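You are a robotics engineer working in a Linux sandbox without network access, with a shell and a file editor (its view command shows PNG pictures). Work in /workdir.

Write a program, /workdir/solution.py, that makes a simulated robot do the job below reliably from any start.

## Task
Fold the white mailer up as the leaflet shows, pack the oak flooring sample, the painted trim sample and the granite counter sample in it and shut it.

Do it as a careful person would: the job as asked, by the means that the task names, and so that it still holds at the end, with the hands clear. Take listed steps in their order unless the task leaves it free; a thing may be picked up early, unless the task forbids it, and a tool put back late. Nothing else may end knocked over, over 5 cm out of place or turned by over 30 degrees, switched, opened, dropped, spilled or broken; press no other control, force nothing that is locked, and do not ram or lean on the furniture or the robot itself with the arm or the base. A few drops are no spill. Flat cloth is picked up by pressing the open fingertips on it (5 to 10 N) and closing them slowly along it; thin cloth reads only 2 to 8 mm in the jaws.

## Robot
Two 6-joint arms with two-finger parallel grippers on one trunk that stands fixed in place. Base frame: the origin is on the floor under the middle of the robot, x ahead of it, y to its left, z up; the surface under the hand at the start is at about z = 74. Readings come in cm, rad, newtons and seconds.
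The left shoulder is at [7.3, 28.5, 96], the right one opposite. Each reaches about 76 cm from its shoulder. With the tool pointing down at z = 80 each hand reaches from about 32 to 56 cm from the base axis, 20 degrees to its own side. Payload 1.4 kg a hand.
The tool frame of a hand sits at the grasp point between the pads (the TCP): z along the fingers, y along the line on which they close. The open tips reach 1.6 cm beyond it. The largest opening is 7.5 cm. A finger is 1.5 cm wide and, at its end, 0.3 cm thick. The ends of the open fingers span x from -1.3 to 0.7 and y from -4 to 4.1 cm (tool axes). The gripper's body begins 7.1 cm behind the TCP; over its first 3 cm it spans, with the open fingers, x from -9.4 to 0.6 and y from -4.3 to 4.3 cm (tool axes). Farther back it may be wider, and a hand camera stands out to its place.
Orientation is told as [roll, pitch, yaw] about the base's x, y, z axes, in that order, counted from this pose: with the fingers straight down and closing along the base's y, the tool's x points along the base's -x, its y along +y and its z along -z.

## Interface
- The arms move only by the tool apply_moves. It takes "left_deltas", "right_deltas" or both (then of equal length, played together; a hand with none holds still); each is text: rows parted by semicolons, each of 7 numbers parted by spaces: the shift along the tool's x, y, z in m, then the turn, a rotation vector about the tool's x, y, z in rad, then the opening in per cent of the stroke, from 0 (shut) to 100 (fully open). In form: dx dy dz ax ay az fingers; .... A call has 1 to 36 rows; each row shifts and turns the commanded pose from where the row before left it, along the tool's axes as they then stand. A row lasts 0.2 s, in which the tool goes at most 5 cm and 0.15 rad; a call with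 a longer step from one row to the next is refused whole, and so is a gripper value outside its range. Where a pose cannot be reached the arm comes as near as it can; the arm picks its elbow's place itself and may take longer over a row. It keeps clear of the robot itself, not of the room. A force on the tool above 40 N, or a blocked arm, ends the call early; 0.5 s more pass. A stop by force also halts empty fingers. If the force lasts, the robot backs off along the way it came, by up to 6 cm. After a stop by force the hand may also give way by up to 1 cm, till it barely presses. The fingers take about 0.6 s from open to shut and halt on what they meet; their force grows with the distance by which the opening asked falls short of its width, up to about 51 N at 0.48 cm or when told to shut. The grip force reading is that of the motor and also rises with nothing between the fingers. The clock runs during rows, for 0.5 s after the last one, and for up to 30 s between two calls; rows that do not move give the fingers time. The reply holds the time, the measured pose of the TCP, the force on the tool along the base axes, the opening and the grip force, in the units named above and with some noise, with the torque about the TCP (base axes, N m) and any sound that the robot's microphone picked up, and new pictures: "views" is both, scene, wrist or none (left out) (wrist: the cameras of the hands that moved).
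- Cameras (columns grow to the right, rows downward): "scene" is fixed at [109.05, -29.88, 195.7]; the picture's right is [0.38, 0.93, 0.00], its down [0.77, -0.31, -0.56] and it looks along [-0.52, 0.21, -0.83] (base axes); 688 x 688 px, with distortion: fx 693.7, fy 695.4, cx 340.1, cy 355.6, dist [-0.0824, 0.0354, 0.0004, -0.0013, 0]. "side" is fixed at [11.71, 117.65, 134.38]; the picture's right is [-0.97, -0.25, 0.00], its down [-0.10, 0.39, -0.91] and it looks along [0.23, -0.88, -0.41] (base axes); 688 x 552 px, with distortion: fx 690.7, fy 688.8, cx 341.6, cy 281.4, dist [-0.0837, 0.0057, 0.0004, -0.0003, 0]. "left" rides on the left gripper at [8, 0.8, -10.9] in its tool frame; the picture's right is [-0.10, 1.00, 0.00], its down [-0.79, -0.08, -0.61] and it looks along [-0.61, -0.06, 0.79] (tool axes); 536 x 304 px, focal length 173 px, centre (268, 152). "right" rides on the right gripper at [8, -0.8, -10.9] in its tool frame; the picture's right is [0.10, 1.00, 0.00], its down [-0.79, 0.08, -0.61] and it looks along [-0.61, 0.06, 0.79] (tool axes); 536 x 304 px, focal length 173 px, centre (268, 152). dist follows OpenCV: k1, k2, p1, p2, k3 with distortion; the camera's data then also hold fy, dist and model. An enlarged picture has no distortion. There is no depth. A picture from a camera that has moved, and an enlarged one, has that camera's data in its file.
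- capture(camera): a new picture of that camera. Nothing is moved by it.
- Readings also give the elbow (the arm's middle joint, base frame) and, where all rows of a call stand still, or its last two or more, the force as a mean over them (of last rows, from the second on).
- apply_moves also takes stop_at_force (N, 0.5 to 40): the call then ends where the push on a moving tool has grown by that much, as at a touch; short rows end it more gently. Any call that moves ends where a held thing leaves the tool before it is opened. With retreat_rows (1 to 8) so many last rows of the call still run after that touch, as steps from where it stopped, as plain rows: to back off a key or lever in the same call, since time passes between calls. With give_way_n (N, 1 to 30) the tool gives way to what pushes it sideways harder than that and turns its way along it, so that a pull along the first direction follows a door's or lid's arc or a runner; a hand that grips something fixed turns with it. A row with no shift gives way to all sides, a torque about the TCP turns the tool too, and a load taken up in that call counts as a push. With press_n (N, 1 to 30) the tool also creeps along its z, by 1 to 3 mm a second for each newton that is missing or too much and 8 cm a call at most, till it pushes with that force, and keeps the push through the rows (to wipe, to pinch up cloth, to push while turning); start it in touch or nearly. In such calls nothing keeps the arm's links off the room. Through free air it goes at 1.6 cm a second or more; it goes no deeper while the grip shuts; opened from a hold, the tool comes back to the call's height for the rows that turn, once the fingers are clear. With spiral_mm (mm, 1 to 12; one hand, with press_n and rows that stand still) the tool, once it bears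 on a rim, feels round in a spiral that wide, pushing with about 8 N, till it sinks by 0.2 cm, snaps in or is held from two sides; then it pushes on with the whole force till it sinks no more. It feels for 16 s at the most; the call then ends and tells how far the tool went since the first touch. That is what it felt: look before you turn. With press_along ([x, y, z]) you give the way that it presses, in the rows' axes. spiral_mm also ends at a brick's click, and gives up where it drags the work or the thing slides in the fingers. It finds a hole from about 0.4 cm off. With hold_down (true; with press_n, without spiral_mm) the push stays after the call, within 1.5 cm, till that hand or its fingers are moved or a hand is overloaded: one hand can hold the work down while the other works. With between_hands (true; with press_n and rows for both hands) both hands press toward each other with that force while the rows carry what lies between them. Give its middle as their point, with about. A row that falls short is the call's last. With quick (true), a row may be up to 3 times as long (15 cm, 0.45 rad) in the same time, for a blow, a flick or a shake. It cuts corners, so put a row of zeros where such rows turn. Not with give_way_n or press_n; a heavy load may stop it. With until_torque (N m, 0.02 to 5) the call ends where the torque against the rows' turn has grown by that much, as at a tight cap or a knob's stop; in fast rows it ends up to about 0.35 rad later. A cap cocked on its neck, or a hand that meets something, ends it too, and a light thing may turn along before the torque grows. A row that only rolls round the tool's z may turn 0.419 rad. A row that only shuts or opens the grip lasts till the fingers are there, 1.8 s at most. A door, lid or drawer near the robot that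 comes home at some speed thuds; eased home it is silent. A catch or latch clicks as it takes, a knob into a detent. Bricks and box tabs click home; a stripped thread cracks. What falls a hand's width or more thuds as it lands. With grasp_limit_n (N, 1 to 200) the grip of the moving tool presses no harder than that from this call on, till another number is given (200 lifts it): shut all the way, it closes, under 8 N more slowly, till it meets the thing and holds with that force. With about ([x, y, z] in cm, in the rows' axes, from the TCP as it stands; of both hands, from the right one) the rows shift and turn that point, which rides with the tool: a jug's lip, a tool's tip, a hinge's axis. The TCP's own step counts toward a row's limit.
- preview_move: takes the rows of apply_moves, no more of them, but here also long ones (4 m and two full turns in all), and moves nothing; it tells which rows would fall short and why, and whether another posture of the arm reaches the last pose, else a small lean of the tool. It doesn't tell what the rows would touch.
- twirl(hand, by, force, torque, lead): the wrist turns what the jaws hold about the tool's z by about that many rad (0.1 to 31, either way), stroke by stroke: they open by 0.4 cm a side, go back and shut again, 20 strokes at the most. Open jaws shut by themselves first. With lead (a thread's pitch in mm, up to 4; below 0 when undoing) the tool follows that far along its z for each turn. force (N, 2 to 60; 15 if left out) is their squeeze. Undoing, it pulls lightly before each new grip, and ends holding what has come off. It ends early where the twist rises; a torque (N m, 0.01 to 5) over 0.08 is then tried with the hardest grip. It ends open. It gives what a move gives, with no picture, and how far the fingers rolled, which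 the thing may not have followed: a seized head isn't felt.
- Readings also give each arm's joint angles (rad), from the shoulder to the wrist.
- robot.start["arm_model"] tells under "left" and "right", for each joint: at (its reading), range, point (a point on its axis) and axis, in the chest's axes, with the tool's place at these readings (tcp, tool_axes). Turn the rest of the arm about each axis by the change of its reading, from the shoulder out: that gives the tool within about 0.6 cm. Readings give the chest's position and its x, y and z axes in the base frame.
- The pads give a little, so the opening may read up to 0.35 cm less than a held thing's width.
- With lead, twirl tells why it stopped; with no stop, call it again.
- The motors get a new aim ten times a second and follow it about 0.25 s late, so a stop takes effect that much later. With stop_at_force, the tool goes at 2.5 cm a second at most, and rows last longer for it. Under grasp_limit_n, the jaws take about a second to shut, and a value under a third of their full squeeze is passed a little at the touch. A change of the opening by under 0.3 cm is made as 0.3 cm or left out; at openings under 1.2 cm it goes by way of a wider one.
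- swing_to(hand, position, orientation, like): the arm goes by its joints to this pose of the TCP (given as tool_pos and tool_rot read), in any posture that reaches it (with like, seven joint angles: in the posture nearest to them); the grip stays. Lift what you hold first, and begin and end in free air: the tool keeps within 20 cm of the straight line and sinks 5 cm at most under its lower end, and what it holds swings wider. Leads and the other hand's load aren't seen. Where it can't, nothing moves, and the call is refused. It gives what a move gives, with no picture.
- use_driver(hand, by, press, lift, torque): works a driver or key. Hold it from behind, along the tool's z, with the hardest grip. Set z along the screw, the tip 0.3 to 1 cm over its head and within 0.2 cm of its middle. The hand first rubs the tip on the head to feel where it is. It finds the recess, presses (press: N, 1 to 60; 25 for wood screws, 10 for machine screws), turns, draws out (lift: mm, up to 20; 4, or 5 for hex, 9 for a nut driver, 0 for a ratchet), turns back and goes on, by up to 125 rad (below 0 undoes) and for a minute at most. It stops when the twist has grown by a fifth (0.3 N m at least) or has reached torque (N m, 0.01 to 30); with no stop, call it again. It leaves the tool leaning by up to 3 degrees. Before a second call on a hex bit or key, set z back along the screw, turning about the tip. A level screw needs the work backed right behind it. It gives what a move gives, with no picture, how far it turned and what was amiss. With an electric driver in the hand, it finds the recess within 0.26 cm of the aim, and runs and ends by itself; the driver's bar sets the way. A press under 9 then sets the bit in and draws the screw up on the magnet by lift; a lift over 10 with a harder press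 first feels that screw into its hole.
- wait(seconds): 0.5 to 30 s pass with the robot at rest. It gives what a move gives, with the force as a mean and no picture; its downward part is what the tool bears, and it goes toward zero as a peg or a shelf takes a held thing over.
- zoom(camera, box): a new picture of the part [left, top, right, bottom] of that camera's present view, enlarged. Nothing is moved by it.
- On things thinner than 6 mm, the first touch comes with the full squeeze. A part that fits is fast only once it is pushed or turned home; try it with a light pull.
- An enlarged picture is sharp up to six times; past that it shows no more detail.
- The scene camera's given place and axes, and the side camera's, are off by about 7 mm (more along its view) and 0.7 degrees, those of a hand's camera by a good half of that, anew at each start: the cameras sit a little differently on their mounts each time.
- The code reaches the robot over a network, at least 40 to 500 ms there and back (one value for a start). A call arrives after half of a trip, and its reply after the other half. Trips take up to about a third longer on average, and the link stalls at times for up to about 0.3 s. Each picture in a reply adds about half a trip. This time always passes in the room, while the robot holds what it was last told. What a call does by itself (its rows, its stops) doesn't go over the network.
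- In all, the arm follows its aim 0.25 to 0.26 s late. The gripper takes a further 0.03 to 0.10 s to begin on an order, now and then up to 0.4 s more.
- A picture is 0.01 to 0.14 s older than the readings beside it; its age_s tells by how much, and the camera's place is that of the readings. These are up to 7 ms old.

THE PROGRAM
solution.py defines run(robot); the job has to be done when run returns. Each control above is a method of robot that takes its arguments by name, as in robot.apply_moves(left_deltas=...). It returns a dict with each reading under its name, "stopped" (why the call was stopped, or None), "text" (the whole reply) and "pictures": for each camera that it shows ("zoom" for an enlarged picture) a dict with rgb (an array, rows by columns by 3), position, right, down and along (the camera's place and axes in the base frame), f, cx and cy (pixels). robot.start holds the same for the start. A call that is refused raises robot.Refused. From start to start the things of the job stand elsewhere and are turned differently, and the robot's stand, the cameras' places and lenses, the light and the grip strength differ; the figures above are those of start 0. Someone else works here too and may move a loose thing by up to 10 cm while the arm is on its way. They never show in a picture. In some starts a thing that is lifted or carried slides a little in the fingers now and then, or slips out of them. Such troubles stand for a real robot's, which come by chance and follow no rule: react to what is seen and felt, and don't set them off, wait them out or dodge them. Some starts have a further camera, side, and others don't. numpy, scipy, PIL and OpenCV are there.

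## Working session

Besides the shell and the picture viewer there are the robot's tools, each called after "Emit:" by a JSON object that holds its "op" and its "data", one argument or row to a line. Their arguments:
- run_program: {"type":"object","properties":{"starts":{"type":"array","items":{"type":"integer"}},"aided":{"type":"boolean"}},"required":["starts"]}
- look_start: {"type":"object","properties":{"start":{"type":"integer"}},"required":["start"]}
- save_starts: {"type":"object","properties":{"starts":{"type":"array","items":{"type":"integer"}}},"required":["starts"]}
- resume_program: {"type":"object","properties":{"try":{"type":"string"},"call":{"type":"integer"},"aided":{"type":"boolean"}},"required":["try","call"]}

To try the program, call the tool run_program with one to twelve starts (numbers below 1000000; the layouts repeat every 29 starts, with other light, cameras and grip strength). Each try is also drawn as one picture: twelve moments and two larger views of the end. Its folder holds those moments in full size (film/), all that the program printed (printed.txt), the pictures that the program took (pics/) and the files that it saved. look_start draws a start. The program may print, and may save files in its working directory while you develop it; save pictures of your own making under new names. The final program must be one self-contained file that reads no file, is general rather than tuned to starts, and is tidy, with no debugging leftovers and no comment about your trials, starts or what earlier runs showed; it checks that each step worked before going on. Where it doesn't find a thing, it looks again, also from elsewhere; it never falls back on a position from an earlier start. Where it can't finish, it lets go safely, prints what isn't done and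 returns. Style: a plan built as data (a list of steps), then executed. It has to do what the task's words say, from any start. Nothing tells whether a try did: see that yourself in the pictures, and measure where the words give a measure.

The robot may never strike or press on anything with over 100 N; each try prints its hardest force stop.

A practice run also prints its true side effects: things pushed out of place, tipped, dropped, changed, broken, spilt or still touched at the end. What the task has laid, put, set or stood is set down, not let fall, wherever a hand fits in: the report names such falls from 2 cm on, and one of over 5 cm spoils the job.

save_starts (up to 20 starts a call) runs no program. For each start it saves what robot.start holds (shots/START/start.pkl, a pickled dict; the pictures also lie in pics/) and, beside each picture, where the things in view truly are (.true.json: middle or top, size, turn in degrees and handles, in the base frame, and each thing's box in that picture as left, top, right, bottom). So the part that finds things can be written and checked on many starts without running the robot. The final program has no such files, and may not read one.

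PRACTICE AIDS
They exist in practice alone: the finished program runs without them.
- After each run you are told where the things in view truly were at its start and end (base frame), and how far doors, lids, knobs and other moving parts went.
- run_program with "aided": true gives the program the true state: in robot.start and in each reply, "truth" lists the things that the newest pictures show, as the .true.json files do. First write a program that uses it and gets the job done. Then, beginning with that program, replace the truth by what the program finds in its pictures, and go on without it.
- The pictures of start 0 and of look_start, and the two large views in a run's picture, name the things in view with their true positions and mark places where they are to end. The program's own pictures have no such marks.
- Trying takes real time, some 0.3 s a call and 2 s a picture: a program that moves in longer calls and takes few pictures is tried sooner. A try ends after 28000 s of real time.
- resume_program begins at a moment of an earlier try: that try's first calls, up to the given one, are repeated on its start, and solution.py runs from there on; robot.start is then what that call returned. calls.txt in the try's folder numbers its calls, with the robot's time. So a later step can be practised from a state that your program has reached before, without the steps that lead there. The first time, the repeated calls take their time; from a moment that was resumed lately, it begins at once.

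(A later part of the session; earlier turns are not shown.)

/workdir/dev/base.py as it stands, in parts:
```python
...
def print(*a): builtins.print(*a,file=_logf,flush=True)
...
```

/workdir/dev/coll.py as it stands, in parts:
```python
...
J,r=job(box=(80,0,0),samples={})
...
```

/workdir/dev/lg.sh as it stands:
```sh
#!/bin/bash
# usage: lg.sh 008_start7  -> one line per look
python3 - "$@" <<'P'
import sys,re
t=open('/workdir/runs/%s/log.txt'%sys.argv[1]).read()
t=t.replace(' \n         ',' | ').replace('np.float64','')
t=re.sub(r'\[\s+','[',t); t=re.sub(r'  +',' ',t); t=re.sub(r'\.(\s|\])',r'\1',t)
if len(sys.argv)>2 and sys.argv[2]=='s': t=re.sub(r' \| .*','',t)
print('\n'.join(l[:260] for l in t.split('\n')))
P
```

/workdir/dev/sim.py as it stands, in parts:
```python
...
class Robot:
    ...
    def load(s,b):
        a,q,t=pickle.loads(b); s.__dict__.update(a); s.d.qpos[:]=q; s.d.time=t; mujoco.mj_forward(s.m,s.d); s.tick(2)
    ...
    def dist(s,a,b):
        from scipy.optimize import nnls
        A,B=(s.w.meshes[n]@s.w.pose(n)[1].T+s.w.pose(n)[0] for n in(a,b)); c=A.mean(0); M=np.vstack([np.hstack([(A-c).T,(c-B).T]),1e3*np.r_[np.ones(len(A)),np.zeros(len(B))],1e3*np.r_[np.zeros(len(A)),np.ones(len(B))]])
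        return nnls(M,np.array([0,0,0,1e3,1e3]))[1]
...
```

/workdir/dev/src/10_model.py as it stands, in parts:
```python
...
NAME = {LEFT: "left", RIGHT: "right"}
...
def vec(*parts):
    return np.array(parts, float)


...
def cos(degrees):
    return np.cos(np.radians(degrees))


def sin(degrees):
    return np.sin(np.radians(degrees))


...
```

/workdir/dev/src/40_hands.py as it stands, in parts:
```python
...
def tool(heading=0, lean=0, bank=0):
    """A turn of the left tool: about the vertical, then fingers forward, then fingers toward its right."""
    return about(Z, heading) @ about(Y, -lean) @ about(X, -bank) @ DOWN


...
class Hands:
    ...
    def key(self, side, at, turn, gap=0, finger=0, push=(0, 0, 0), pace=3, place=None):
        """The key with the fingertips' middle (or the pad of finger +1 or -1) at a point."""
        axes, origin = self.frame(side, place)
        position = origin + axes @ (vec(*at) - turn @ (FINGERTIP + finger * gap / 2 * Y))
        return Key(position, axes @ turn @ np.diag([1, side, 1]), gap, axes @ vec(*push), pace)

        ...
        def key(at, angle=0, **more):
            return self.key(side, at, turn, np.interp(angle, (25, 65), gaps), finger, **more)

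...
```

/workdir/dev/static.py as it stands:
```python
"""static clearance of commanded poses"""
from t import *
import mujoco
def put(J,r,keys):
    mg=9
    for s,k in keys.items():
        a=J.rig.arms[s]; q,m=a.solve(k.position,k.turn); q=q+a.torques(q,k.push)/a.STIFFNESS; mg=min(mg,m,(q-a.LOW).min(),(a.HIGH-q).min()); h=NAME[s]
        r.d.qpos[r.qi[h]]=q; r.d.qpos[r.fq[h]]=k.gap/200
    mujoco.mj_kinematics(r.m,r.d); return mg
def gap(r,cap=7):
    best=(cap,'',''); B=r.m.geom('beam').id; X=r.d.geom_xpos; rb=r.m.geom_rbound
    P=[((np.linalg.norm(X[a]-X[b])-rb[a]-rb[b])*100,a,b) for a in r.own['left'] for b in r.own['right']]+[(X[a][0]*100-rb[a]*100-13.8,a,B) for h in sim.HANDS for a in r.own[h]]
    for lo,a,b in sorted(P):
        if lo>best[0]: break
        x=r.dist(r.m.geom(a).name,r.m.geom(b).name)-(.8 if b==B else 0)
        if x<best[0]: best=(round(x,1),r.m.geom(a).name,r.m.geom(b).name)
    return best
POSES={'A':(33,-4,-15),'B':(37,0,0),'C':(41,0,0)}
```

```bash
cd /workdir/dev; for s in 4 7; do echo "#### $s"; ./lg.sh 018_start$s s | cut -c1-200; done; echo "### 25"; ./lg.sh 018_start25 s| cut -c1-200
```

```text
#### 4
start 4 [31.4 -7.4 -7 ]
== slide_to [array([37.5, -10 , 8 ])] call 0
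0 slid t7 [35.4 -9.8 5 ] tilt 0
== slide_to [array([37.5, -10 , 8 ])] call 6
1 slid t12 [37.2 -10.3 6 ] tilt 0
== trial [0] call 12
 pre [1.12 0.01 0.66] [0 -0 1] F [-6 -1 4]
 TOP 6: 8.7 [0.2 -0.1 0.3] [37.2 -10.2 6 ]
== trial [0] call 17
 TOP 6: -0.0 [1 -0.2 0.5] [37.2 -10.2 6 ]
== trial [1.2] call 21
 pulled [35.6 -10.1 5 ] [0.58 -0.41 0.64]
 pre [0.74 0.05 0.64] [-0 0 0] F [-6 1 5]
 TOP 6: 1.1 [4.1 -0.6 1.4] [36.1 -10 3 ]
== trial [1.2] call 28
 pulled [35.1 -9.7 1 ] [-0.24 -0.69 0.46]
 pre [1.34 -0.09 0.61] [-1 -1 0] F [-7 5 8]
 TOP 6: 6.9 [-0 0.1 0 ] [35.6 -9.7 -1 ]
== lift_front_wall [1, False, 0, 0, 76] call 35
 TOP 76: -0.0 [1.3 -0.1 -0 ] [35.6 -9.7 -1 ]
2 front lifted t56 [35.6 -9.7 -1 ] tilt 0
== lift_front_wall [1, False, 0, 0, 76] call 42
 pre [1.11 0.1 0.6 ] [-0 -1 1] F [-5 -0 4]
 TOP 76: -0.0 [0.7 -0.2 -0 ] [35.9 -9.7 -3 ]
3 front lifted t66 [35.9 -9.7 -3 ] tilt 0
== lift_front_wall [1, False, 0, 0, 76] call 49
 pre [1.21 0.22 0.54] [-0 -1 0] F [-6 3 4]
 TOP 76: 0.8 [0.8 -0.1 -0.1] [36.2 -9.6 -4 ]
4 front lifted t76 [36.2 -9.6 -4 ] tilt 0
== lift_front_wall [1, False, 0, 0, 76] call 56
 pre [1.28 0.5 0.48] [1 -0 0] F [-6 -1 2]
 TOP 76: 0.1 [0.5 -0.3 0.1] [36.9 -9.6 -8 ]
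5 front lifted t86 [36.9 -9.6 -8 ] tilt 0
GAVE UP

#### 7
start 7 [36.2 -7.3 -5 ]
== slide_to [array([37.5, -6 , -5 ])] call 0
0 slid t6 [37.4 -5.6 -7 ] tilt 0
== trial [1.2] call 6
 pulled [36.7 -5.5 -8 ] [-0.2 -0.05 0.17]
 pre [0.61 0.36 0.25] [0 -0 0] F [-7 2 4]
 TOP 6: 0.1 [3.1 -1.8 1.9] [37.5 -5.5 -12 ]
== trial [1.2] call 14
 pulled [37 -5.3 -12 ] [-0.74 0.15 0.1 ]
 pre [0.93 0.09 0.26] [0 -1 0] F [-8 2 2]
 TOP 6: 9.1 [0.1 -0 0.4] [37.4 -5.4 -14 ]
== trial [0] call 21
 TOP 6: 0.1 [0.2 0.1 0.3] [37.6 -5.5 -15 ]
== trial [1.2] call 25
 pulled [37.3 -5.3 -16 ] [-0.86 -0.11 0.13]
 pre [1.16 0.1 0.28] [0 -2 -0] F [-7 2 2]
 TOP 6: 9.6 [0.1 0.2 0.4] [37.7 -5.5 -17 ]
== lift_front_wall [1, False, 1.2, 0, 76] call 32
 TOP 76: 0.3 [1.1 -0.4 0.1] [38 -5.6 -19 ]
1 front lifted t52 [38 -5.6 -19 ] tilt 0
== lift_front_wall [1, False, 1.2, 0, 76] call 39
 pulled [37.7 -5.4 -19 ] [-0.83 0.21 0.13]
 pre [1.29 0.11 0.34] [0 -2 -0] F [-4 0 -3]
 TOP 76: -0.0 [0.4 -0.5 0.2] [38.2 -5.6 -22 ]
2 front lifted t64 [38.2 -5.6 -22 ] tilt 0
== lift_front_wall [1, False, 1.2, 0, 76] call 49
 pulled [38 -5.4 -22 ] [-0.78 0.01 0.12]
 pre [1.19 0.05 0.31] [-0 -2 -0] F [-6 0 0]
 TOP 76: 0.1 [1 -0.2 0.2] [38.2 -5.5 -23 ]
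3 front lifted t77 [38.2 -5.5 -23 ] tilt 0
== lift_front_wall [1, False, 1.2, 0, 76] call 59
 pulled [37.8 -5.2 -23 ] [-0.72 0.1 0.12]
 pre [1.25 0.06 0.33] [0 -2 0] F [-3 -1 -0]
 TOP 76: 0.8 [0.9 -0.1 0.3] [38 -5.3 -24 ]
4 front lifted t89 [38 -5.3 -24 ] tilt 0
GAVE UP

### 25
start 25 [39.4 3.9 -9 ]
== slide_to [array([36., 1., -3])] call 0
0 slid t9 [36.6 1.7 -3 ] tilt 0
== lift_front_wall [1, True, 0, 0, 76] call 6
 TOP 76: 61.9 [-1.5 -0.3 -0 ] [37.1 1.7 -5 ]
1 front lifted t22 [37.1 1.7 -5 ] tilt 0 fw=28
== fold_front_wall [1] call 14
2 front over t38 [37.1 1.7 -5 ] tilt 0 fw=117 lfe=3
3 front folded t39 [37.1 1.7 -5 ] tilt 0 fw=69
== fold_front_ear [1] call 24
4 wall held t50 [38.5 2 -9 ] tilt 1 fw=83 lfe=-1
5 front ear t56 [38.8 1.4 -11 ] tilt 0 lfe=86
6 released t58 [39.5 1.6 -12 ] tilt 0 fw=69
== fold_front_ear [-1] call 33
7 wall held t65 [40.6 1.9 -8 ] tilt 0 fw=83 lfe=82
8 front ear t71 [41 2.2 -6 ] tilt 0 rfe=84
9 released t73 [41.9 2.3 -6 ] tilt 0 fw=69
== slide_to [array([36., 1., -3])] call 42
10 slid t81 [37.1 1.2 -3 ] tilt 0
== lift_back_ear [1] call 48
 pre [-0.21 -0.38 0.02] [1 0 -1] F [-6 10 3]
11 ear lifted t93 [37.1 1.2 -3 ] tilt 0 lbe=26
== fold_back_ear [1] call 55
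12 ear folded t102 [37.1 1.2 -4 ] tilt 0 lbe=88
== lift_inner_wall [1] call 60
 pre [-0.17 0.07 -0.01] [1 0 -0] F [-2 11 4]
13 inner lifted t112 [37.1 1.2 -4 ] tilt 0 lwt=4 liw=14
== lift_back_ear [-1] call 66
 pre [0.02 -0.39 -0.06] [1 -0 -1] F [-2 9 3]
14 ear lifted t125 [37.2 1.2 -4 ] tilt 0 rbe=11
== lift_back_ear [-1] call 73
15 ear lifted t133 [37.2 1.3 -4 ] tilt 0 rbe=33
== fold_back_ear [-1] call 79
16 ear folded t141 [37.2 1.3 -3 ] tilt 0 rbe=87
== lift_inner_wall [-1] call 84
 pre [0.01 0.15 -0.05] [1 0 -0] F [2 7 4]
17 inner lifted t152 [37.2 1.3 -3 ] tilt 0 rwt=2 riw=16
== raise_back_wall [] call 90
18 over ear t158 [37.2 1.3 -3 ] tilt 0
19 back half t164 [36.8 1.4 -2 ] tilt 0 bw=41
20 over ear t167 [36.8 1.4 -2 ] tilt 1
21 both t170 [36.7 1.3 -2 ] tilt 1 rbe=91
22 left off t173 [36.8 1.3 -3 ] tilt 1
23 back held t175 [37.8 1.5 -10 ] tilt 1 bw=89 lid=-4 rbe=84
== roll_side [1] call 112
24 outer up t187 [38.4 1.7 -14 ] tilt 1 lfe=88 low=87 lwt=12 liw=26 rbe=80
25 inner down t190 [38.5 1.7 -14 ] tilt 1 lwt=28 liw=108
26 pinched t193 [38.8 1.8 -16 ] tilt 1 lfe=90 lbe=90 low=90 liw=127 rbe=78
== seat_side [1] call 121
27 pushed t195 [38.9 1.7 -16 ] tilt 0 lwt=52 liw=122
28 pushed 2 t198 [38.9 1.7 -16 ] tilt 0 lwt=56
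== release_back_ear [] call 128
29 ear let go t201 [38.9 1.7 -16 ] tilt 0 lid=-1 lwt=58
== roll_side [-1] call 130
30 outer up t212 [39.4 2.1 -14 ] tilt 0
31 inner down t215 [39.4 2 -14 ] tilt 0 row=2 rwt=4
32 pinched t220 [39.3 2 -14 ] tilt 0 rfe=88 rbe=91
== seat_side [-1] call 139
33 pushed t222 [39.3 2 -14 ] tilt 0
34 pushed 2 t224 [39.3 2 -14 ] tilt 0
== release_side [1] call 146
35 side let go t228 [39.4 2 -15 ] tilt 1 lfe=86 lbe=88 low=52 lwt=33 liw=72
== release_side [-1] call 151
36 side let go t231 [39.4 2.3 -13 ] tilt 0 fw=66 rfe=82 rbe=87 riw=24
== pack ['oak flooring sample', 0] call 156
 oak flooring sample 1 [41.2 39.4 53 ] 25 0.225
37 gripped t238 [39.4 2.3 -13 ] tilt 0
38 over box t243 [39.4 2.3 -13 ] tilt 0 bw=42
39 set down t246 [39.4 2.3 -13 ] tilt 0
40 packed t251 [39.4 2.3 -13 ] tilt 0
== pack ['painted trim sample', 1] call 171
 painted trim sample -1 [52.7 -32.2 -82 ] 25 0.225
41 gripped t257 [39.4 2.3 -13 ] tilt 0
42 over box t263 [39.4 2.3 -13 ] tilt 0
43 set down t266 [39.4 2.3 -13 ] tilt 0
44 packed t270 [39.4 2.3 -13 ] tilt 0
== pack ['granite counter sample', 2] call 186
 granite counter sample -1 [55.4 -20.9 193 ] 25 0.21737148607659834
45 gripped t280 [39.4 2.3 -13 ] tilt 0
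46 over box t287 [31.7 21.9 -35 ] tilt 0 bw=53 lid=1 low=48 liw=70 rw=2
 call 196 right hand out of reach, approached as far as the arm can: row 16 (row 16: the arm would meet the other arm; short by 0.4 cm and 0.017 rad)
TROUBLE the right hand fell short
 left [4.31 10.31 13.32] [1.3 -0.2 0.1] [-0.06 0.28 1.86 0.79 0.15 0.67]
 right [0.57 1.03 1.64] [-2.6 -5.7 0.4] [1.12 1.19 0.82 0.75 0.07 0.15]
47 TROUBLE t292 [25.1 47 -52 ] tilt 1 bw=31 lid=-1 row=4 rw=-1
```

```bash
cd /workdir
ls runs/018_start25 | head -70 | tr '\n' ' '; ls runs/017_start25 | grep -v png; cd dev; cat mont.py; ./lg.sh 017_start25 | grep -A3 "fold_front_wall" | cut -c1-200
```

```text
calls.txt film film.png log.txt pics printed.txt rec.pkl s00.png s01.png s02.png s03.png s04.png s05.png s06.png s07.png s08.png s09.png s10.png s11.png s12.png s13.png s14.png s15.png s16.png s17.png s18.png s19.png s20.png s21.png s22.png s23.png s24.png s25.png s26.png s27.png s28.png s29.png s30.png s31.png s32.png s33.png s34.png s35.png s36.png s37.png s38.png s39.png s40.png s41.png s42.png s43.png s44.png s45.png s46.png s47.png solution.py states.pkl calls.txt
film
log.txt
pics
printed.txt
rec.pkl
solution.py
states.pkl
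import sys,glob,cv2,numpy as np
d=sorted(glob.glob('/workdir/runs/*'))[-1] if len(sys.argv)<2 or sys.argv[1]=='-' else '/workdir/runs/'+sys.argv[1]
pat=sys.argv[2] if len(sys.argv)>2 else 's[0-9]*.png'
nc=int(sys.argv[3]) if len(sys.argv)>3 else 4
W=int(sys.argv[4]) if len(sys.argv)>4 else 400
fs=sorted(sum((glob.glob(d+'/'+p) for p in pat.split(',')),[]))
ims=[]
for f in fs:
    im=cv2.imread(f); H=int(W*0.8); k=min(W/im.shape[1],H/im.shape[0]); im=cv2.resize(im,None,fx=k,fy=k,interpolation=cv2.INTER_AREA)
    im=(255*(im/255.)**0.8).astype('u1'); o=np.zeros((H,W,3),'u1'); o[:im.shape[0],:im.shape[1]]=im[:H,:W]
    cv2.putText(o,f.split('/')[-1][:-4],(3,16),0,0.55,(0,255,255),2); ims.append(o)
while len(ims)%nc: ims.append(ims[0]*0)
cv2.imwrite('/workdir/pics/m.png',np.vstack([np.hstack(ims[i:i+nc]) for i in range(0,len(ims),nc)])); print(d,len(fs))
== fold_front_wall [] call 13
2 front over t34 [39.5 2.1 -17 ] tilt 0 fw=8 | l tip [-12.4 5.4 0.7] gap 0.00 F [-8 4 3] r tip [3.5 -4.5 -0 ] gap 0.00 F [3 -2 22]
3 front folded t36 [39.5 2.1 -17 ] tilt 0 fw=21 | l tip [-5.2 6.3 10.7] gap 0.00 F [1 -1 -1] r tip [3.5 -4.5 -0 ] gap 0.00 F [2 -3 22]
== fold_front_ear [1] call 22
```

```bash
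cd /workdir/dev; for d in ../runs/01[3-7]_*; do grep -h -A1 "front over" $d/log.txt | tr '\n' ' ' | sed 's/  */ /g' | cut -c1-190 | sed "s|^|$d |"; echo; done | grep front; grep -n -A22 "def crease" ../runs/017_start25/solution.py | tail -14; grep -n -A8 "def fold_front_wall" ../runs/017_start25/solution.py; python3 mont.py 018_start25 's01.png,s02.png,s03.png,s2[3-9].png,s30.png,s31.png' 4 480
```

```text
../runs/017_start24 3 front over t44 [ 39.8 1.4 -18. ] tilt 0 fw=5 l tip [-13. 5.2 0.5] gap 0.00 F [-8. 3. 3.] r tip [ 4. -4.7 0.2] gap 0.00 F [ 2. -2. 24.] 
../runs/017_start25 2 front over t34 [ 39.5 2.1 -17. ] tilt 0 fw=8 l tip [-12.4 5.4 0.7] gap 0.00 F [-8. 4. 3.] r tip [ 3.5 -4.5 -0. ] gap 0.00 F [ 3. -2. 22.] 
../runs/017_start9 3 front over t41 [40.1 -2.2 3. ] tilt 0 fw=140 lfe=-11 rfe=-11 l tip [-1.6 5.7 3.3] gap 0.00 F [-6. 2. 9.] r tip [ 3.9 -4.2 -0.2] gap 0.00 F [ 2. -0. 20.] 
429-                at = at + overlap * (ray + turn[:, 2])
430-            return self.key(side, at, turn, push=push * onward, pace=pace)
431-
432-        keys = [key(angle, force) for angle in np.linspace(start, end, 2 + int((end - start) / 20))]
433-        return keys + keys[-1:] * round(dwell / 0.2) + [key(end - 20, 0), key(end - 40, 0)]
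434-
435-
436-# ---------------------------------------------------------------- the steps
437-
438-class Job(Hands):
439-    def slide_to(self, place):
440-        """Drags the blank by a fingertip on each side wall."""
441-        turn, at, start = tool(-20, 5, 10), (-2, 13), self.eyes.place.copy()
442-        places = np.linspace(start, place, 2 + int(np.linalg.norm((place - start) * [1, 1, 0.25]) / 1.2))
511:    def fold_front_wall(self):
512-        turn, hinge = tool(-90, 30, 0), vec(-5.4, 6.5, 0.15)
513-        keys = self.crease(LEFT, hinge, -X, Z, 5, turn, 25, 163, 3.0, 3, 2)
514-        self.arrive(LEFT, self.key(LEFT, hinge + (-8, 0, 6), turn), self.press_keys(RIGHT, (4.2, 4), tool(-20, 5, 28), 20), 6)
515-        self.move(LEFT, self.key(LEFT, hinge + (-8, 0, 0.7), turn, pace=2), *keys[:-2])
516-        self.eyes.look('front over')
517-        self.move(LEFT, *keys[-2:], self.key(LEFT, hinge + (0, 0, 10), turn))
518-        self.eyes.look('front folded')
519-
/workdir/runs/018_start25 12
```

View /workdir/pics/m.png

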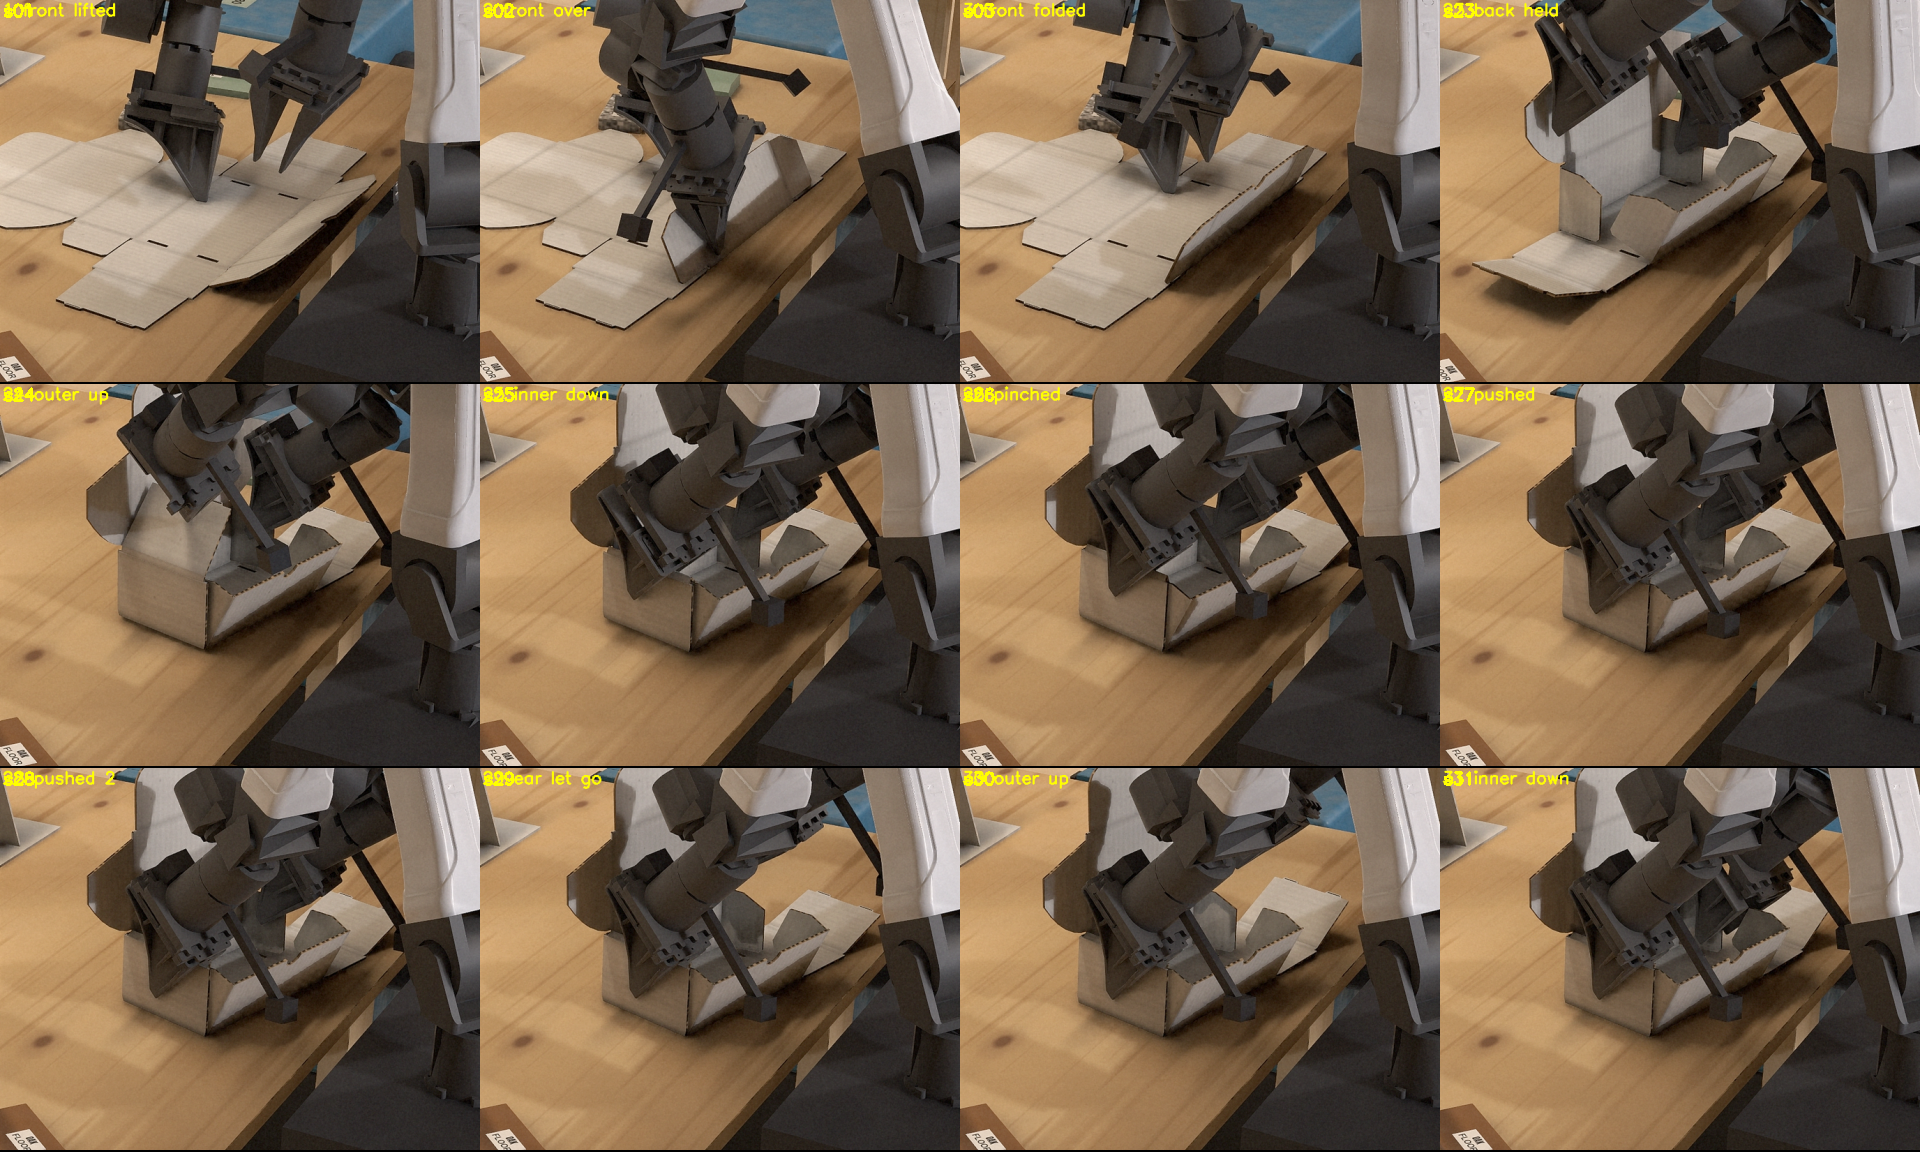

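```bash
cd /workdir/dev; ./lg.sh 018_start25 | sed -n '/back held/,/side let go/p' | cut -c1-210; python3 - <<'P'
import pickle,cv2,numpy as np
R=pickle.load(open('/workdir/runs/018_start25/rec.pkl','rb'))
ims=[]
for i,(n,kw,r,p) in enumerate(R):
    if 113<=i<=137 and p and n=='capture' and kw['camera']!='scene':
        for c,q in p.items():
            im=cv2.imdecode(q['rgb'],1)[...,::-1].copy(); cv2.putText(im,'%d %s'%(i,c),(3,16),0,.6,(0,255,255),2); ims.append(im)
while len(ims)%3: ims.append(ims[0]*0)
cv2.imwrite('/workdir/pics/m.png',np.vstack([np.hstack(ims[i:i+3]) for i in range(0,len(ims),3)]))
P
```

```text
23 back held t175 [37.8 1.5 -10 ] tilt 1 bw=89 lid=-4 rbe=84 | l tip [5.3 9.1 12.1] gap 4.00 F [-0 0 -1] r tip [3.5 -9.1 3.7] gap 0.22 F [3 1 6]
== roll_side [1] call 112
24 outer up t187 [38.4 1.7 -14 ] tilt 1 lfe=88 low=87 lwt=12 liw=26 rbe=80 | l tip [-0.4 7.1 12 ] gap 0.00 F [-0 2 -0] r tip [3.6 -9.1 3.7] gap 0.22 F [1 -0 5]
25 inner down t190 [38.5 1.7 -14 ] tilt 1 lwt=28 liw=108 | l tip [1.5 7.8 4.4] gap 4.50 F [1 0 1] r tip [3.5 -9.2 3.7] gap 0.22 F [1 0 5]
26 pinched t193 [38.8 1.8 -16 ] tilt 1 lfe=90 lbe=90 low=90 liw=127 rbe=78 | l tip [1.3 8.4 4.3] gap 2.36 F [-1 2 1] r tip [3.5 -9.2 3.7] gap 0.22 F [2 0 6]
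== seat_side [1] call 121
27 pushed t195 [38.9 1.7 -16 ] tilt 0 lwt=52 liw=122 | l tip [1.3 8.8 2.1] gap 1.40 F [-2 1 19] r tip [3.4 -9.3 3.7] gap 0.22 F [-2 0 7]
28 pushed 2 t198 [38.9 1.7 -16 ] tilt 0 lwt=56 | l tip [1 9 1.5] gap 0.93 F [-8 5 31] r tip [3.4 -9.3 3.7] gap 0.22 F [1 0 6]
== release_back_ear [] call 128
29 ear let go t201 [38.9 1.7 -16 ] tilt 0 lid=-1 lwt=58 | l tip [1.4 9.1 2.2] gap 0.84 F [-0 -0 4] r tip [3.7 -8.9 10 ] gap 2.01 F [2 2 -3]
== roll_side [-1] call 130
30 outer up t212 [39.4 2.1 -14 ] tilt 0 | l tip [1.4 8.9 2.2] gap 0.84 F [0 0 2] r tip [-0.1 -7.6 11.4] gap 0.00 F [-2 -1 1]
31 inner down t215 [39.4 2 -14 ] tilt 0 row=2 rwt=4 | l tip [1.3 8.9 2.2] gap 0.84 F [-0 1 2] r tip [0.8 -8.3 3 ] gap 4.50 F [-1 -2 1]
32 pinched t220 [39.3 2 -14 ] tilt 0 rfe=88 rbe=91 | l tip [1.4 8.9 2.2] gap 0.84 F [-0 -0 2] r tip [1.2 -8.9 3.2] gap 0.28 F [0 0 0]
== seat_side [-1] call 139
33 pushed t222 [39.3 2 -14 ] tilt 0 | l tip [1.4 8.9 2.2] gap 0.84 F [0 0 0] r tip [1.3 -8.9 1.5] gap 0.28 F [-4 1 21]
34 pushed 2 t224 [39.3 2 -14 ] tilt 0 | l tip [1.4 8.9 2.1] gap 0.84 F [0 1 1] r tip [1.2 -9 1.3] gap 0.25 F [-5 0 28]
== release_side [1] call 146
35 side let go t228 [39.4 2 -15 ] tilt 1 lfe=86 lbe=88 low=52 lwt=33 liw=72 | l tip [-0.3 8.5 11.2] gap 3.04 F [6 -2 -1] r tip [1.5 -9 1.7] gap 0.25 F [-1 2 1]
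```

View /workdir/pics/m.png

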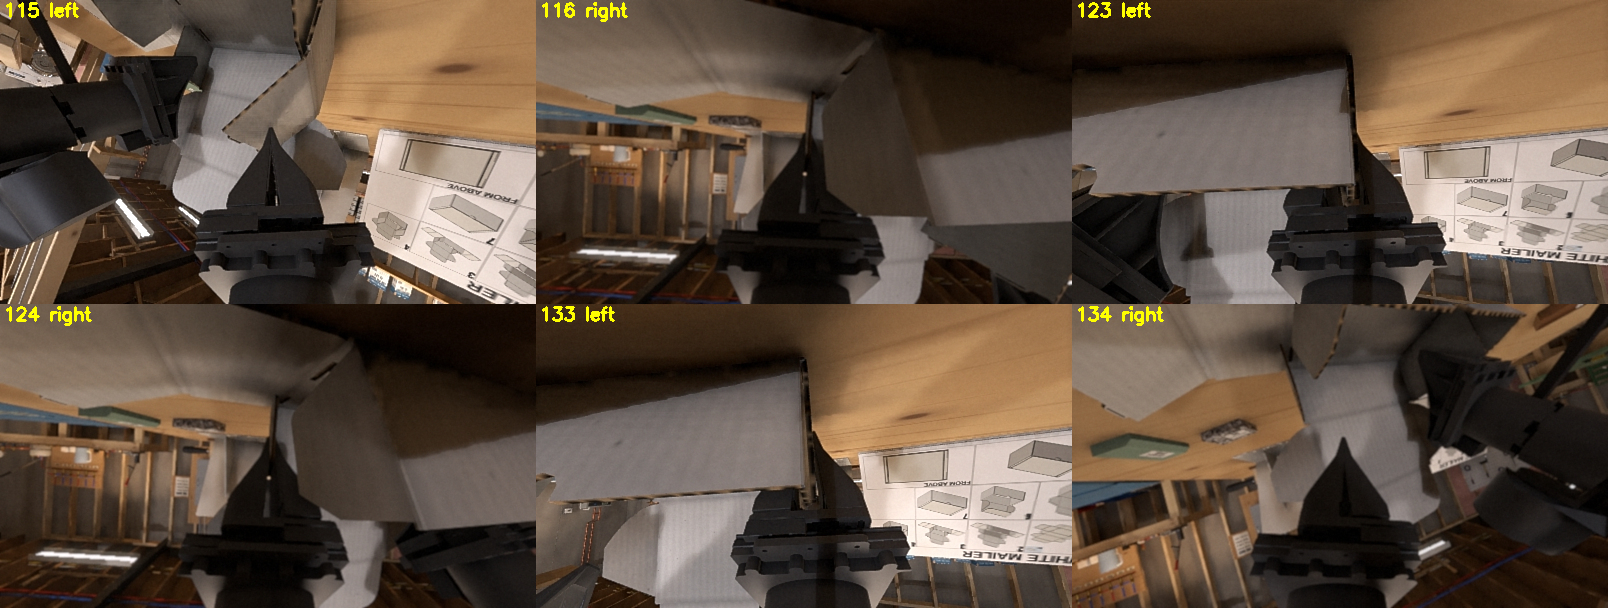

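```bash
cd /workdir/dev; cat t.py hs.py | cut -c1-260; cat fithand.py | cut -c1-240 | head -60
```

```text
"""usage in scripts: from t import *; J=job(state or box...)"""
import sys,os,time,glob; sys.path.insert(0,'/workdir/dev')
import sim
from sim import pickle
def log(*a): print(*a)
def source(vis=False): return ''.join(open(f).read() for f in sorted(glob.glob('/workdir/dev/src/[1-5]*.py')) if ('truth' in f)<=(not vis) and ('eyes' in f)<=vis)
exec(source(os.environ.get('VIS')=='1'))
np.set_printoptions(suppress=True,precision=2,linewidth=200)
def job(state=None,**kw):
    r=sim.Robot(**kw)
    if state:
        r.load(open('/workdir/dev/st/%s.pk'%state,'rb').read()); r.start=r.reply('both')
    rig=Rig(r); J=Job(rig,Eyes(rig))
    if state:
        for s,a in pickle.load(open('/workdir/dev/st/%s.arm'%state,'rb')).items(): a['key']=Key(*a['key']); rig.arms[s].__dict__.update(a)
    return J,r
def keep(J,name):
    os.makedirs('/workdir/dev/st',exist_ok=True); open('/workdir/dev/st/%s.pk'%name,'wb').write(J.rig.robot.save())
    pickle.dump({s:{**a.__dict__,'key':tuple(a.key)} for s,a in J.rig.arms.items()},open('/workdir/dev/st/%s.arm'%name,'wb'))
def do(J,name,*a):
    r=J.rig.robot; r.hits={}; r.near={}; t=r.d.time
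    try: getattr(J,name)(*a)
    except Trouble as e: print('TROUBLE',e,[v for k,v in J.rig.reply.items() if 'reach' in k]); r.snap('TROUBLE'); return False
    finally:
        H={}
        for (a_,b),v in r.hits.items(): k=a_[0]+a_[2:] if a_[1] in 'pn' else a_; H[k+'>'+b]=max(H.get(k+'>'+b,0),v)
        print('==',name,a,'%.0fs'%(r.d.time-t),' '.join('%s:%s/%s/%s@%s'%(k,*v) for k,v in r.near.items()),'|',' '.join('%s %.0f'%x for x in H.items() if x[1]>.2))
    return True
from coll import *
import itertools
def both(kp,kh,s):
    H=[];E=[];M=[]
    for b in (kh._replace(push=np.zeros(3)),kh):
        M.append(put(J,r,{s:kp,-s:b})); g=allgap(r,999,15); big=lambda x:x[1][1:] in('up','elb') or x[2][1:] in('up','elb')
        H.append(min([x for x in g if not big(x)]+[(15,)])); E.append(min([x[0] for x in g if big(x)]+[15]))
    return min(H),min(E),round(float(min(M)),2)
for place in ((36,-4,-20),(36,-8,-20),(38.5,-6,-15)):
  res=[]
  for py,hy,ht in itertools.product((4,6),(0,),((-20,5,28),(0,0,35),(-10,-5,35),(-20,0,40),(-35,0,30),(-35,-8,35),(-50,-5,35),(-20,0,15),(-50,0,20))):
    kh=J.key(1,(4.2,5.5-py,.3),tool(*ht),push=-20*Z,place=place); o=[]
    for at,gap,push in(((-12.46,py,0),7.5,8*X-4*Z),((-9,py,6.1),3.1,4*X-Z)):
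        o.append(both(J.key(-1,at,tool(-90,0,-11),gap,-1,push=push,place=place),kh,-1))
    res.append((min(x[1] for x in o),min(x[0] for x in o),min(x[2] for x in o),py,ht))
  print(place)
  for x in sorted(res,reverse=True)[:9]: print('  ',x)
import sys; sys.path.insert(0,'dev')
from blank import *
from kin import Kin
import cv2,pickle
from scipy.ndimage import map_coordinates
from scipy.optimize import least_squares
np.set_printoptions(suppress=True,precision=2,linewidth=170)
polys=[np.array(p[3]) for p in PANELS.values()]
def inside(q): return np.array([any(cv2.pointPolygonTest(p.astype('f4'),tuple(map(float,x)),False)>=0 for p in polys) for x in q])
pts=[];nrm=[]
for p in polys:
    s=np.sign(cv2.contourArea(p.astype('f4'),True))
    for a,b in zip(p,np.roll(p,-1,0)):
        L=np.linalg.norm(b-a); n=int(L/.5)
        if n<1: continue
        d=(b-a)/L; o=s*np.array([d[1],-d[0]]); q=a+np.outer((np.arange(n)+.5)/n,b-a); k=~inside(q+.7*o)
        pts+=list(q[k]); nrm+=[o]*k.sum()
pts=np.c_[pts,np.full(len(pts),.3)]; nrm=np.c_[nrm,np.zeros(len(nrm))]
def fit(pic,c,yaw):
    Rb=rv([0,0,yaw]); P=pts@Rb.T+c; N=nrm@Rb.T
    im=cv2.GaussianBlur(pic['rgb'].astype('f4'),(0,0),.6)+4; ch=np.log(im[...,2]/im[...,0]); dark=im[...,0]<62
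    f=np.clip((ch+.85)/.45,0,1)*~dark; bad=cv2.dilate(cv2.morphologyEx(dark.astype('u1'),cv2.MORPH_OPEN,np.ones((4,4))),np.ones((5,5))).astype('f4')
    C0=np.array([pic['right'],pic['down'],pic['along']]).T; p0=np.array(pic['position'])
    def pr(x,P):
        q=(P-p0-x[:3])@(rv(x[3:])@C0); return q[:,:2]/np.maximum(q[:,2:],1)*pic['f']+[pic['cx'],pic['cy']]
    x=np.zeros(6)
    for rng in(22,16,10,6,4,3,2.5):
        u=pr(x,P); T=np.cross(N,[0,0,1]); t=pr(x,P+.05*T)-u; t/=np.linalg.norm(t,axis=1,keepdims=True)+1e-9; n=np.c_[-t[:,1],t[:,0]]; n*=np.sign(((pr(x,P+.05*N)-u)*n).sum(1))[:,None]
        s=np.arange(-rng,rng+.01,.25); sm=lambda I,o:map_coordinates(I,[u[:,1,None]+n[:,1,None]*(s+o),u[:,0,None]+n[:,0,None]*(s+o)],order=1,cval=np.nan)
        g=np.nan_to_num((sm(f,-1)-sm(f,1))*(sm(bad,0)<.1))*np.exp(-.3*(s/rng)**2); k=g.argmax(1); ok=g.max(1)>.25; tgt=u+n*s[k][:,None]
        r=least_squares(lambda x:np.r_[((pr(x,P[ok])-tgt[ok])*n[ok]).sum(1),x[:3]*.3,x[3:]*4],x,loss='cauchy',f_scale=max(.4,rng/6)); x=r.x
    return x,ok.sum(),np.median(np.abs(r.fun)),pr(x,P)[ok]
if __name__=='__main__':
    D=pickle.load(open('runs/009_start10/pics.pkl','rb')); ims=[]; out=[]
    for h,pic,q,pose,w in D:
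        x,n,e,u=fit(pic,np.array([38.4,-13.7,74]),np.radians(2))
        p,R=pose; dR=rv(x[3:]); tip=np.array(pic['position'])+x[:3]+dR@(p-pic['position'])
        K=Kin(1 if h=='left' else -1); qq=K.of_reading(q); J=K.jac(qq,p)
        print(h[0],n,'%.2f'%e,'dtcp',tip-p,'rot',np.degrees(x[3:]),'rot tool',np.degrees(R.T@x[3:]),'dq',np.degrees(np.linalg.solve(J,np.r_[tip-p,x[3:]])))
        out.append((h,qq,p,R,tip-p,x[3:],x[:3],np.array(pic['position'])))
        im=pic['rgb'][...,::-1].copy()
        for a in u: cv2.circle(im,tuple(np.round(a).astype(int)),1,(0,0,255),-1)
        ims.append(im)
    pickle.dump(out,open('/tmp/hand.pkl','wb'))
    cv2.imwrite('pics/m.png',np.vstack([np.hstack(ims[i:i+4]) for i in range(0,16,4)]))
```

```bash
cd /workdir/dev; cat coll.py | cut -c1-220 | head -30; cat > oh.py <<'P'
from coll import *
import itertools
def beam(k,s):
    m=put(J,r,{s:k,-s:J.key(-s,(4,25,13),tool(-30,15),0,place=(35,0,0))}); B=[]
    for a in r.own[NAME[s]]:
        n=r.m.geom(a).name; B.append((round(r.dist(n,'beam'),1),n))
    return min(B),round(float(m),2)
for edge,y,h in((16,-8,0),(16,0,0),(16,-8,-15),(16,0,-20),(21,-6,0),(21,0,-15)):
  place=vec(edge-0.9+12.46*cos(h)+4.5*sin(h),y,h); print(edge,place)
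  for lean in(0,15,-10):
    o=[]
    for bank in(8,0,-8,-16,-24):
        T=tool(-90,lean,-bank); e=vec(-12.46,4.5,0)+1.2*T[:,2]
        a=beam(J.key(1,e-1.0*X,T,7.5,-1,place=place),1); b=beam(J.key(1,e,T,7.5,-1,push=8*X,place=place),1)
        o.append('%d: %.1f %s/%.1f %s m%.2f'%(bank,*a[0],*b[0],min(a[1],b[1])))
    print('   ',lean,' | '.join(o))
P
python3 oh.py
```

```text
"""gap in my model along the commanded rows of recorded runs, up to the first refusal"""
from static import *
import re
J,r=job(box=(80,0,0),samples={})
def allgap(r,n=2,cap=9):
    X=r.d.geom_xpos; rb=r.m.geom_rbound; out=[]
    G={h:[r.m.geom(g).id for g in r.w.meshes if g[0]==h[0] and r.m.geom(g).contype[0] in(2,4) and g[1:] not in('sh','ppad','npad')] for h in sim.HANDS}
    for a in G['left']:
        for b in G['right']:
            if (np.linalg.norm(X[a]-X[b])-rb[a]-rb[b])*100<cap: out.append((float(round(r.dist(r.m.geom(a).name,r.m.geom(b).name),1)),r.m.geom(a).name,r.m.geom(b).name))
    return sorted(out)[:n]
def G(P): put(J,r,{s:Key(*P[s],np.zeros(3),1) for s in SIDES}); return allgap(r)
if __name__=='__main__':
  for f in sys.argv[1:]:
    R=pickle.load(open('/workdir/runs/%s/rec.pkl'%f,'rb')); A={s:Arm(s,R[0][2]) for s in SIDES}; T={s:(*A[s].told,7.5) for s in SIDES}
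    for i,(n,kw,rep,p) in enumerate(R):
        if n!='apply_moves': continue
        rows={s:np.array([x.split() for x in kw[NAME[s]+'_deltas'].split(';')],float) for s in SIDES if kw.get(NAME[s]+'_deltas')}
        m=re.search(r'\(row (\d+): the arm would meet',rep['text']); bad=int(m[1]) if m else 99
        for s in SIDES: A[s].read(rep)
        M={s:(*A[s].reading,A[s].gap) for s in SIDES}
        for k in range(min(bad,len(next(iter(rows.values()))))):
            for s,v in rows.items(): T[s]=(T[s][0]+T[s][1]@v[k,:3]*100,T[s][1]@rotation(v[k,3:6]),v[k,6]*.075)
            if k+1>=bad-1: print(f,i,'BAD' if k+1==bad else 'ok ','cc',G(T),'cm',G({1:T[1],-1:M[-1]}),'mm',G(M)[:1])
        if m: break
16 [27.56 -8.    0.  ]
    0 8: 0.0 lw2/0.1 lw2 m0.81 | 0: 0.0 lw2/2.3 lw2 m0.81 | -8: 1.9 lw2/4.4 lw2 m0.81 | -16: 3.9 lw2/6.4 lw2 m0.75 | -24: 4.9 lnbase/7.3 lnbase m0.65
    15 8: 0.0 lw2/0.0 lw2 m0.81 | 0: 0.0 lw2/2.1 lw2 m0.81 | -8: 1.7 lw2/4.2 lw2 m0.81 | -16: 2.5 lnbase/5.4 lnbase m0.81 | -24: 2.9 lnbase/6.1 lnbase m0.81
    -10 8: 0.0 lw2/0.3 lw2 m0.69 | 0: 0.1 lw2/2.5 lw2 m0.64 | -8: 2.1 lw2/4.6 lw2 m0.58 | -16: 4.1 lrail/6.6 lw2 m0.51 | -24: 4.9 lnbase/7.6 lnbase m0.42
16 [27.56  0.    0.  ]
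    0 8: 0.0 lw2/0.0 lw2 m0.81 | 0: 0.0 lw2/1.5 lw2 m0.81 | -8: 1.5 lw2/3.6 lw2 m0.81 | -16: 3.5 lw2/5.7 lw2 m0.81 | -24: 4.9 lnbase/7.1 lnbase m0.81
    15 8: 0.0 lw2/0.0 lw2 m0.60 | 0: 0.0 lw2/1.4 lw2 m0.66 | -8: 1.2 lw2/3.5 lw2 m0.73 | -16: 2.5 lnbase/5.2 lnbase m0.81 | -24: 2.9 lnbase/6.0 lnbase m0.81
    -10 8: 0.0 lw2/0.0 lw2 m0.81 | 0: 0.0 lw2/1.7 lw2 m0.81 | -8: 1.7 lw2/3.8 lw2 m0.81 | -16: 3.7 lw2/5.9 lw2 m0.73 | -24: 4.9 lnbase/7.5 lnbase m0.64
16 [ 25.97  -8.   -15.  ]
    0 8: 0.0 lbarrel/0.0 lw2 m0.81 | 0: 0.0 lw2/0.9 lw2 m0.81 | -8: 0.7 lw2/3.0 lw2 m0.81 | -16: 2.6 lw2/4.7 lrail m0.73 | -24: 3.6 lrail/5.4 lnbase m0.60
    15 8: 0.0 lbarrel/0.0 lw2 m0.81 | 0: 0.0 lw2/1.9 lw2 m0.81 | -8: 0.6 lrail/2.8 lnbase m0.81 | -16: 1.3 lrail/3.5 lnbase m0.81 | -24: 2.3 lrail/4.2 lnbase m0.81
    -10 8: 0.0 lbarrel/0.0 lw2 m0.81 | 0: 0.0 lw2/0.4 lw2 m0.75 | -8: 0.3 lw2/2.5 lw2 m0.65 | -16: 2.2 lw2/4.6 lw2 m0.54 | -24: 4.2 lw2/6.5 lw2 m0.41
16 [ 25.27   0.   -20.  ]
    0 8: 0.0 lbarrel/0.0 lw2 m0.66 | 0: 0.0 lw2/0.0 lw2 m0.75 | -8: 0.0 lw2/1.9 lw2 m0.81 | -16: 1.7 lw2/3.9 lw2 m0.81 | -24: 3.3 lrail/5.0 lrail m0.77
    15 8: 0.0 lbarrel/0.0 lw2 m0.45 | 0: 0.0 lw2/1.2 lw2 m0.56 | -8: 0.6 lrail/2.5 lnbase m0.67 | -16: 0.9 lrail/3.1 lnbase m0.80 | -24: 1.8 lrail/3.8 lnbase m0.81
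    -10 8: 0.0 lbarrel/0.0 lbarrel m0.81 | 0: 0.0 lbarrel/0.0 lw2 m0.81 | -8: 0.0 lw2/1.1 lw2 m0.81 | -16: 1.2 lw2/3.1 lw2 m0.77 | -24: 3.1 lw2/5.1 lw2 m0.64
21 [32.56 -6.    0.  ]
    0 8: 2.1 lw2/4.4 lw2 m0.81 | 0: 4.2 lw2/6.7 lw2 m0.81 | -8: 6.3 lw2/8.8 lw2 m0.80 | -16: 7.4 lnbase/10.9 lnbase m0.69 | -24: 8.1 lnbase/11.6 lnbase m0.57
    15 8: 1.9 lw2/4.3 lw2 m0.81 | 0: 4.0 lw2/6.6 lw2 m0.81 | -8: 5.5 lnbase/8.7 lw2 m0.81 | -16: 6.2 lnbase/10.3 lnbase m0.81 | -24: 7.0 lnbase/11.0 lnbase m0.81
    -10 8: 2.2 lw2/4.6 lw2 m0.73 | 0: 4.4 lw2/6.8 lw2 m0.65 | -8: 6.5 lw2/9.0 lw2 m0.57 | -16: 7.4 lnbase/11.0 lnbase m0.47 | -24: 8.1 lnbase/11.8 lnbase m0.35
21 [ 30.97   0.   -15.  ]
    0 8: 0.5 lw2/2.7 lw2 m0.79 | 0: 2.5 lw2/4.9 lw2 m0.81 | -8: 4.6 lw2/7.0 lw2 m0.81 | -16: 5.7 lnbase/8.7 lnbase m0.81 | -24: 6.3 lnbase/9.4 lnbase m0.66
    15 8: 1.3 lw2/3.9 lw2 m0.58 | 0: 3.3 lw2/6.1 lw2 m0.70 | -8: 3.9 lnbase/7.7 lnbase m0.81 | -16: 4.6 lnbase/8.4 lnbase m0.81 | -24: 5.3 lnbase/9.1 lnbase m0.81
    -10 8: 0.1 lw2/2.1 lw2 m0.81 | 0: 2.1 lw2/4.3 lw2 m0.81 | -8: 4.2 lw2/6.5 lw2 m0.80 | -16: 6.3 lw2/8.6 lw2 m0.67 | -24: 7.5 lnbase/10.1 lnbase m0.54
```

```bash
cd /workdir
cd dev; python3 - <<'P'
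import pickle,cv2,numpy as np
R=pickle.load(open('/workdir/runs/018_start25/rec.pkl','rb'))
p=R[0][3]
for c,q in p.items(): print(c,{k:(v if k!='rgb' else None) for k,v in q.items()})
ims=[]
for i,(n,kw,r,p) in enumerate(R):
    if p and n=='capture' and kw['camera']!='scene' and (i<112):
        for c,q in p.items():
            im=cv2.imdecode(q['rgb'],1)[...,::-1].copy(); cv2.putText(im,'%d %s'%(i,c),(3,16),0,.6,(0,255,255),2); ims.append(im)
ims=ims[:2]+ims[12:]
ims=ims[:18]
while len(ims)%3: ims.append(ims[0]*0)
cv2.imwrite('/workdir/pics/m.png',np.vstack([np.hstack(ims[i:i+3]) for i in range(0,len(ims),3)]))
P
```

```text
scene {'position': array([ 23.34,  83.68, 146.98]), 'right': array([-0.9379, -0.3469,  0.    ]), 'down': array([-0.2264,  0.6121, -0.7577]), 'along': array([ 0.2628, -0.7107, -0.6526]), 'f': 588.0, 'cx': 340.1, 'cy': 355.6, 'fy': 589.4, 'dist': array([-0.0824,  0.0354,  0.0004, -0.0013,  0.    ]), 'model': 'radial', 'age_s': 0.11, 'rgb': None}
right {'position': array([ 18.04, -46.78, 109.37]), 'right': array([-0.0948,  0.9954, -0.013 ]), 'down': array([0.7833, 0.0827, 0.6161]), 'along': array([ 0.6143,  0.0482, -0.7875]), 'f': 172.9, 'cx': 268.0, 'cy': 152.0, 'age_s': 0.12, 'rgb': None}
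left {'position': array([ 23.22,  12.65, 106.05]), 'right': array([ 0.1026,  0.9947, -0.0062]), 'down': array([ 0.7852, -0.0771,  0.6144]), 'along': array([ 0.6107, -0.0679, -0.7889]), 'f': 172.9, 'cx': 268.0, 'cy': 152.0, 'age_s': 0.127, 'rgb': None}
side {'position': array([-23.44, 152.59, 153.33]), 'right': array([-0.8725, -0.4887,  0.    ]), 'down': array([-0.2027,  0.362 , -0.9099]), 'along': array([ 0.4446, -0.7938, -0.4149]), 'f': 690.7, 'cx': 341.6, 'cy': 281.4, 'fy': 688.8, 'dist': array([-0.0837,  0.0057,  0.0004, -0.0003,  0.    ]), 'model': 'radial', 'age_s': 0.118, 'rgb': None}
```

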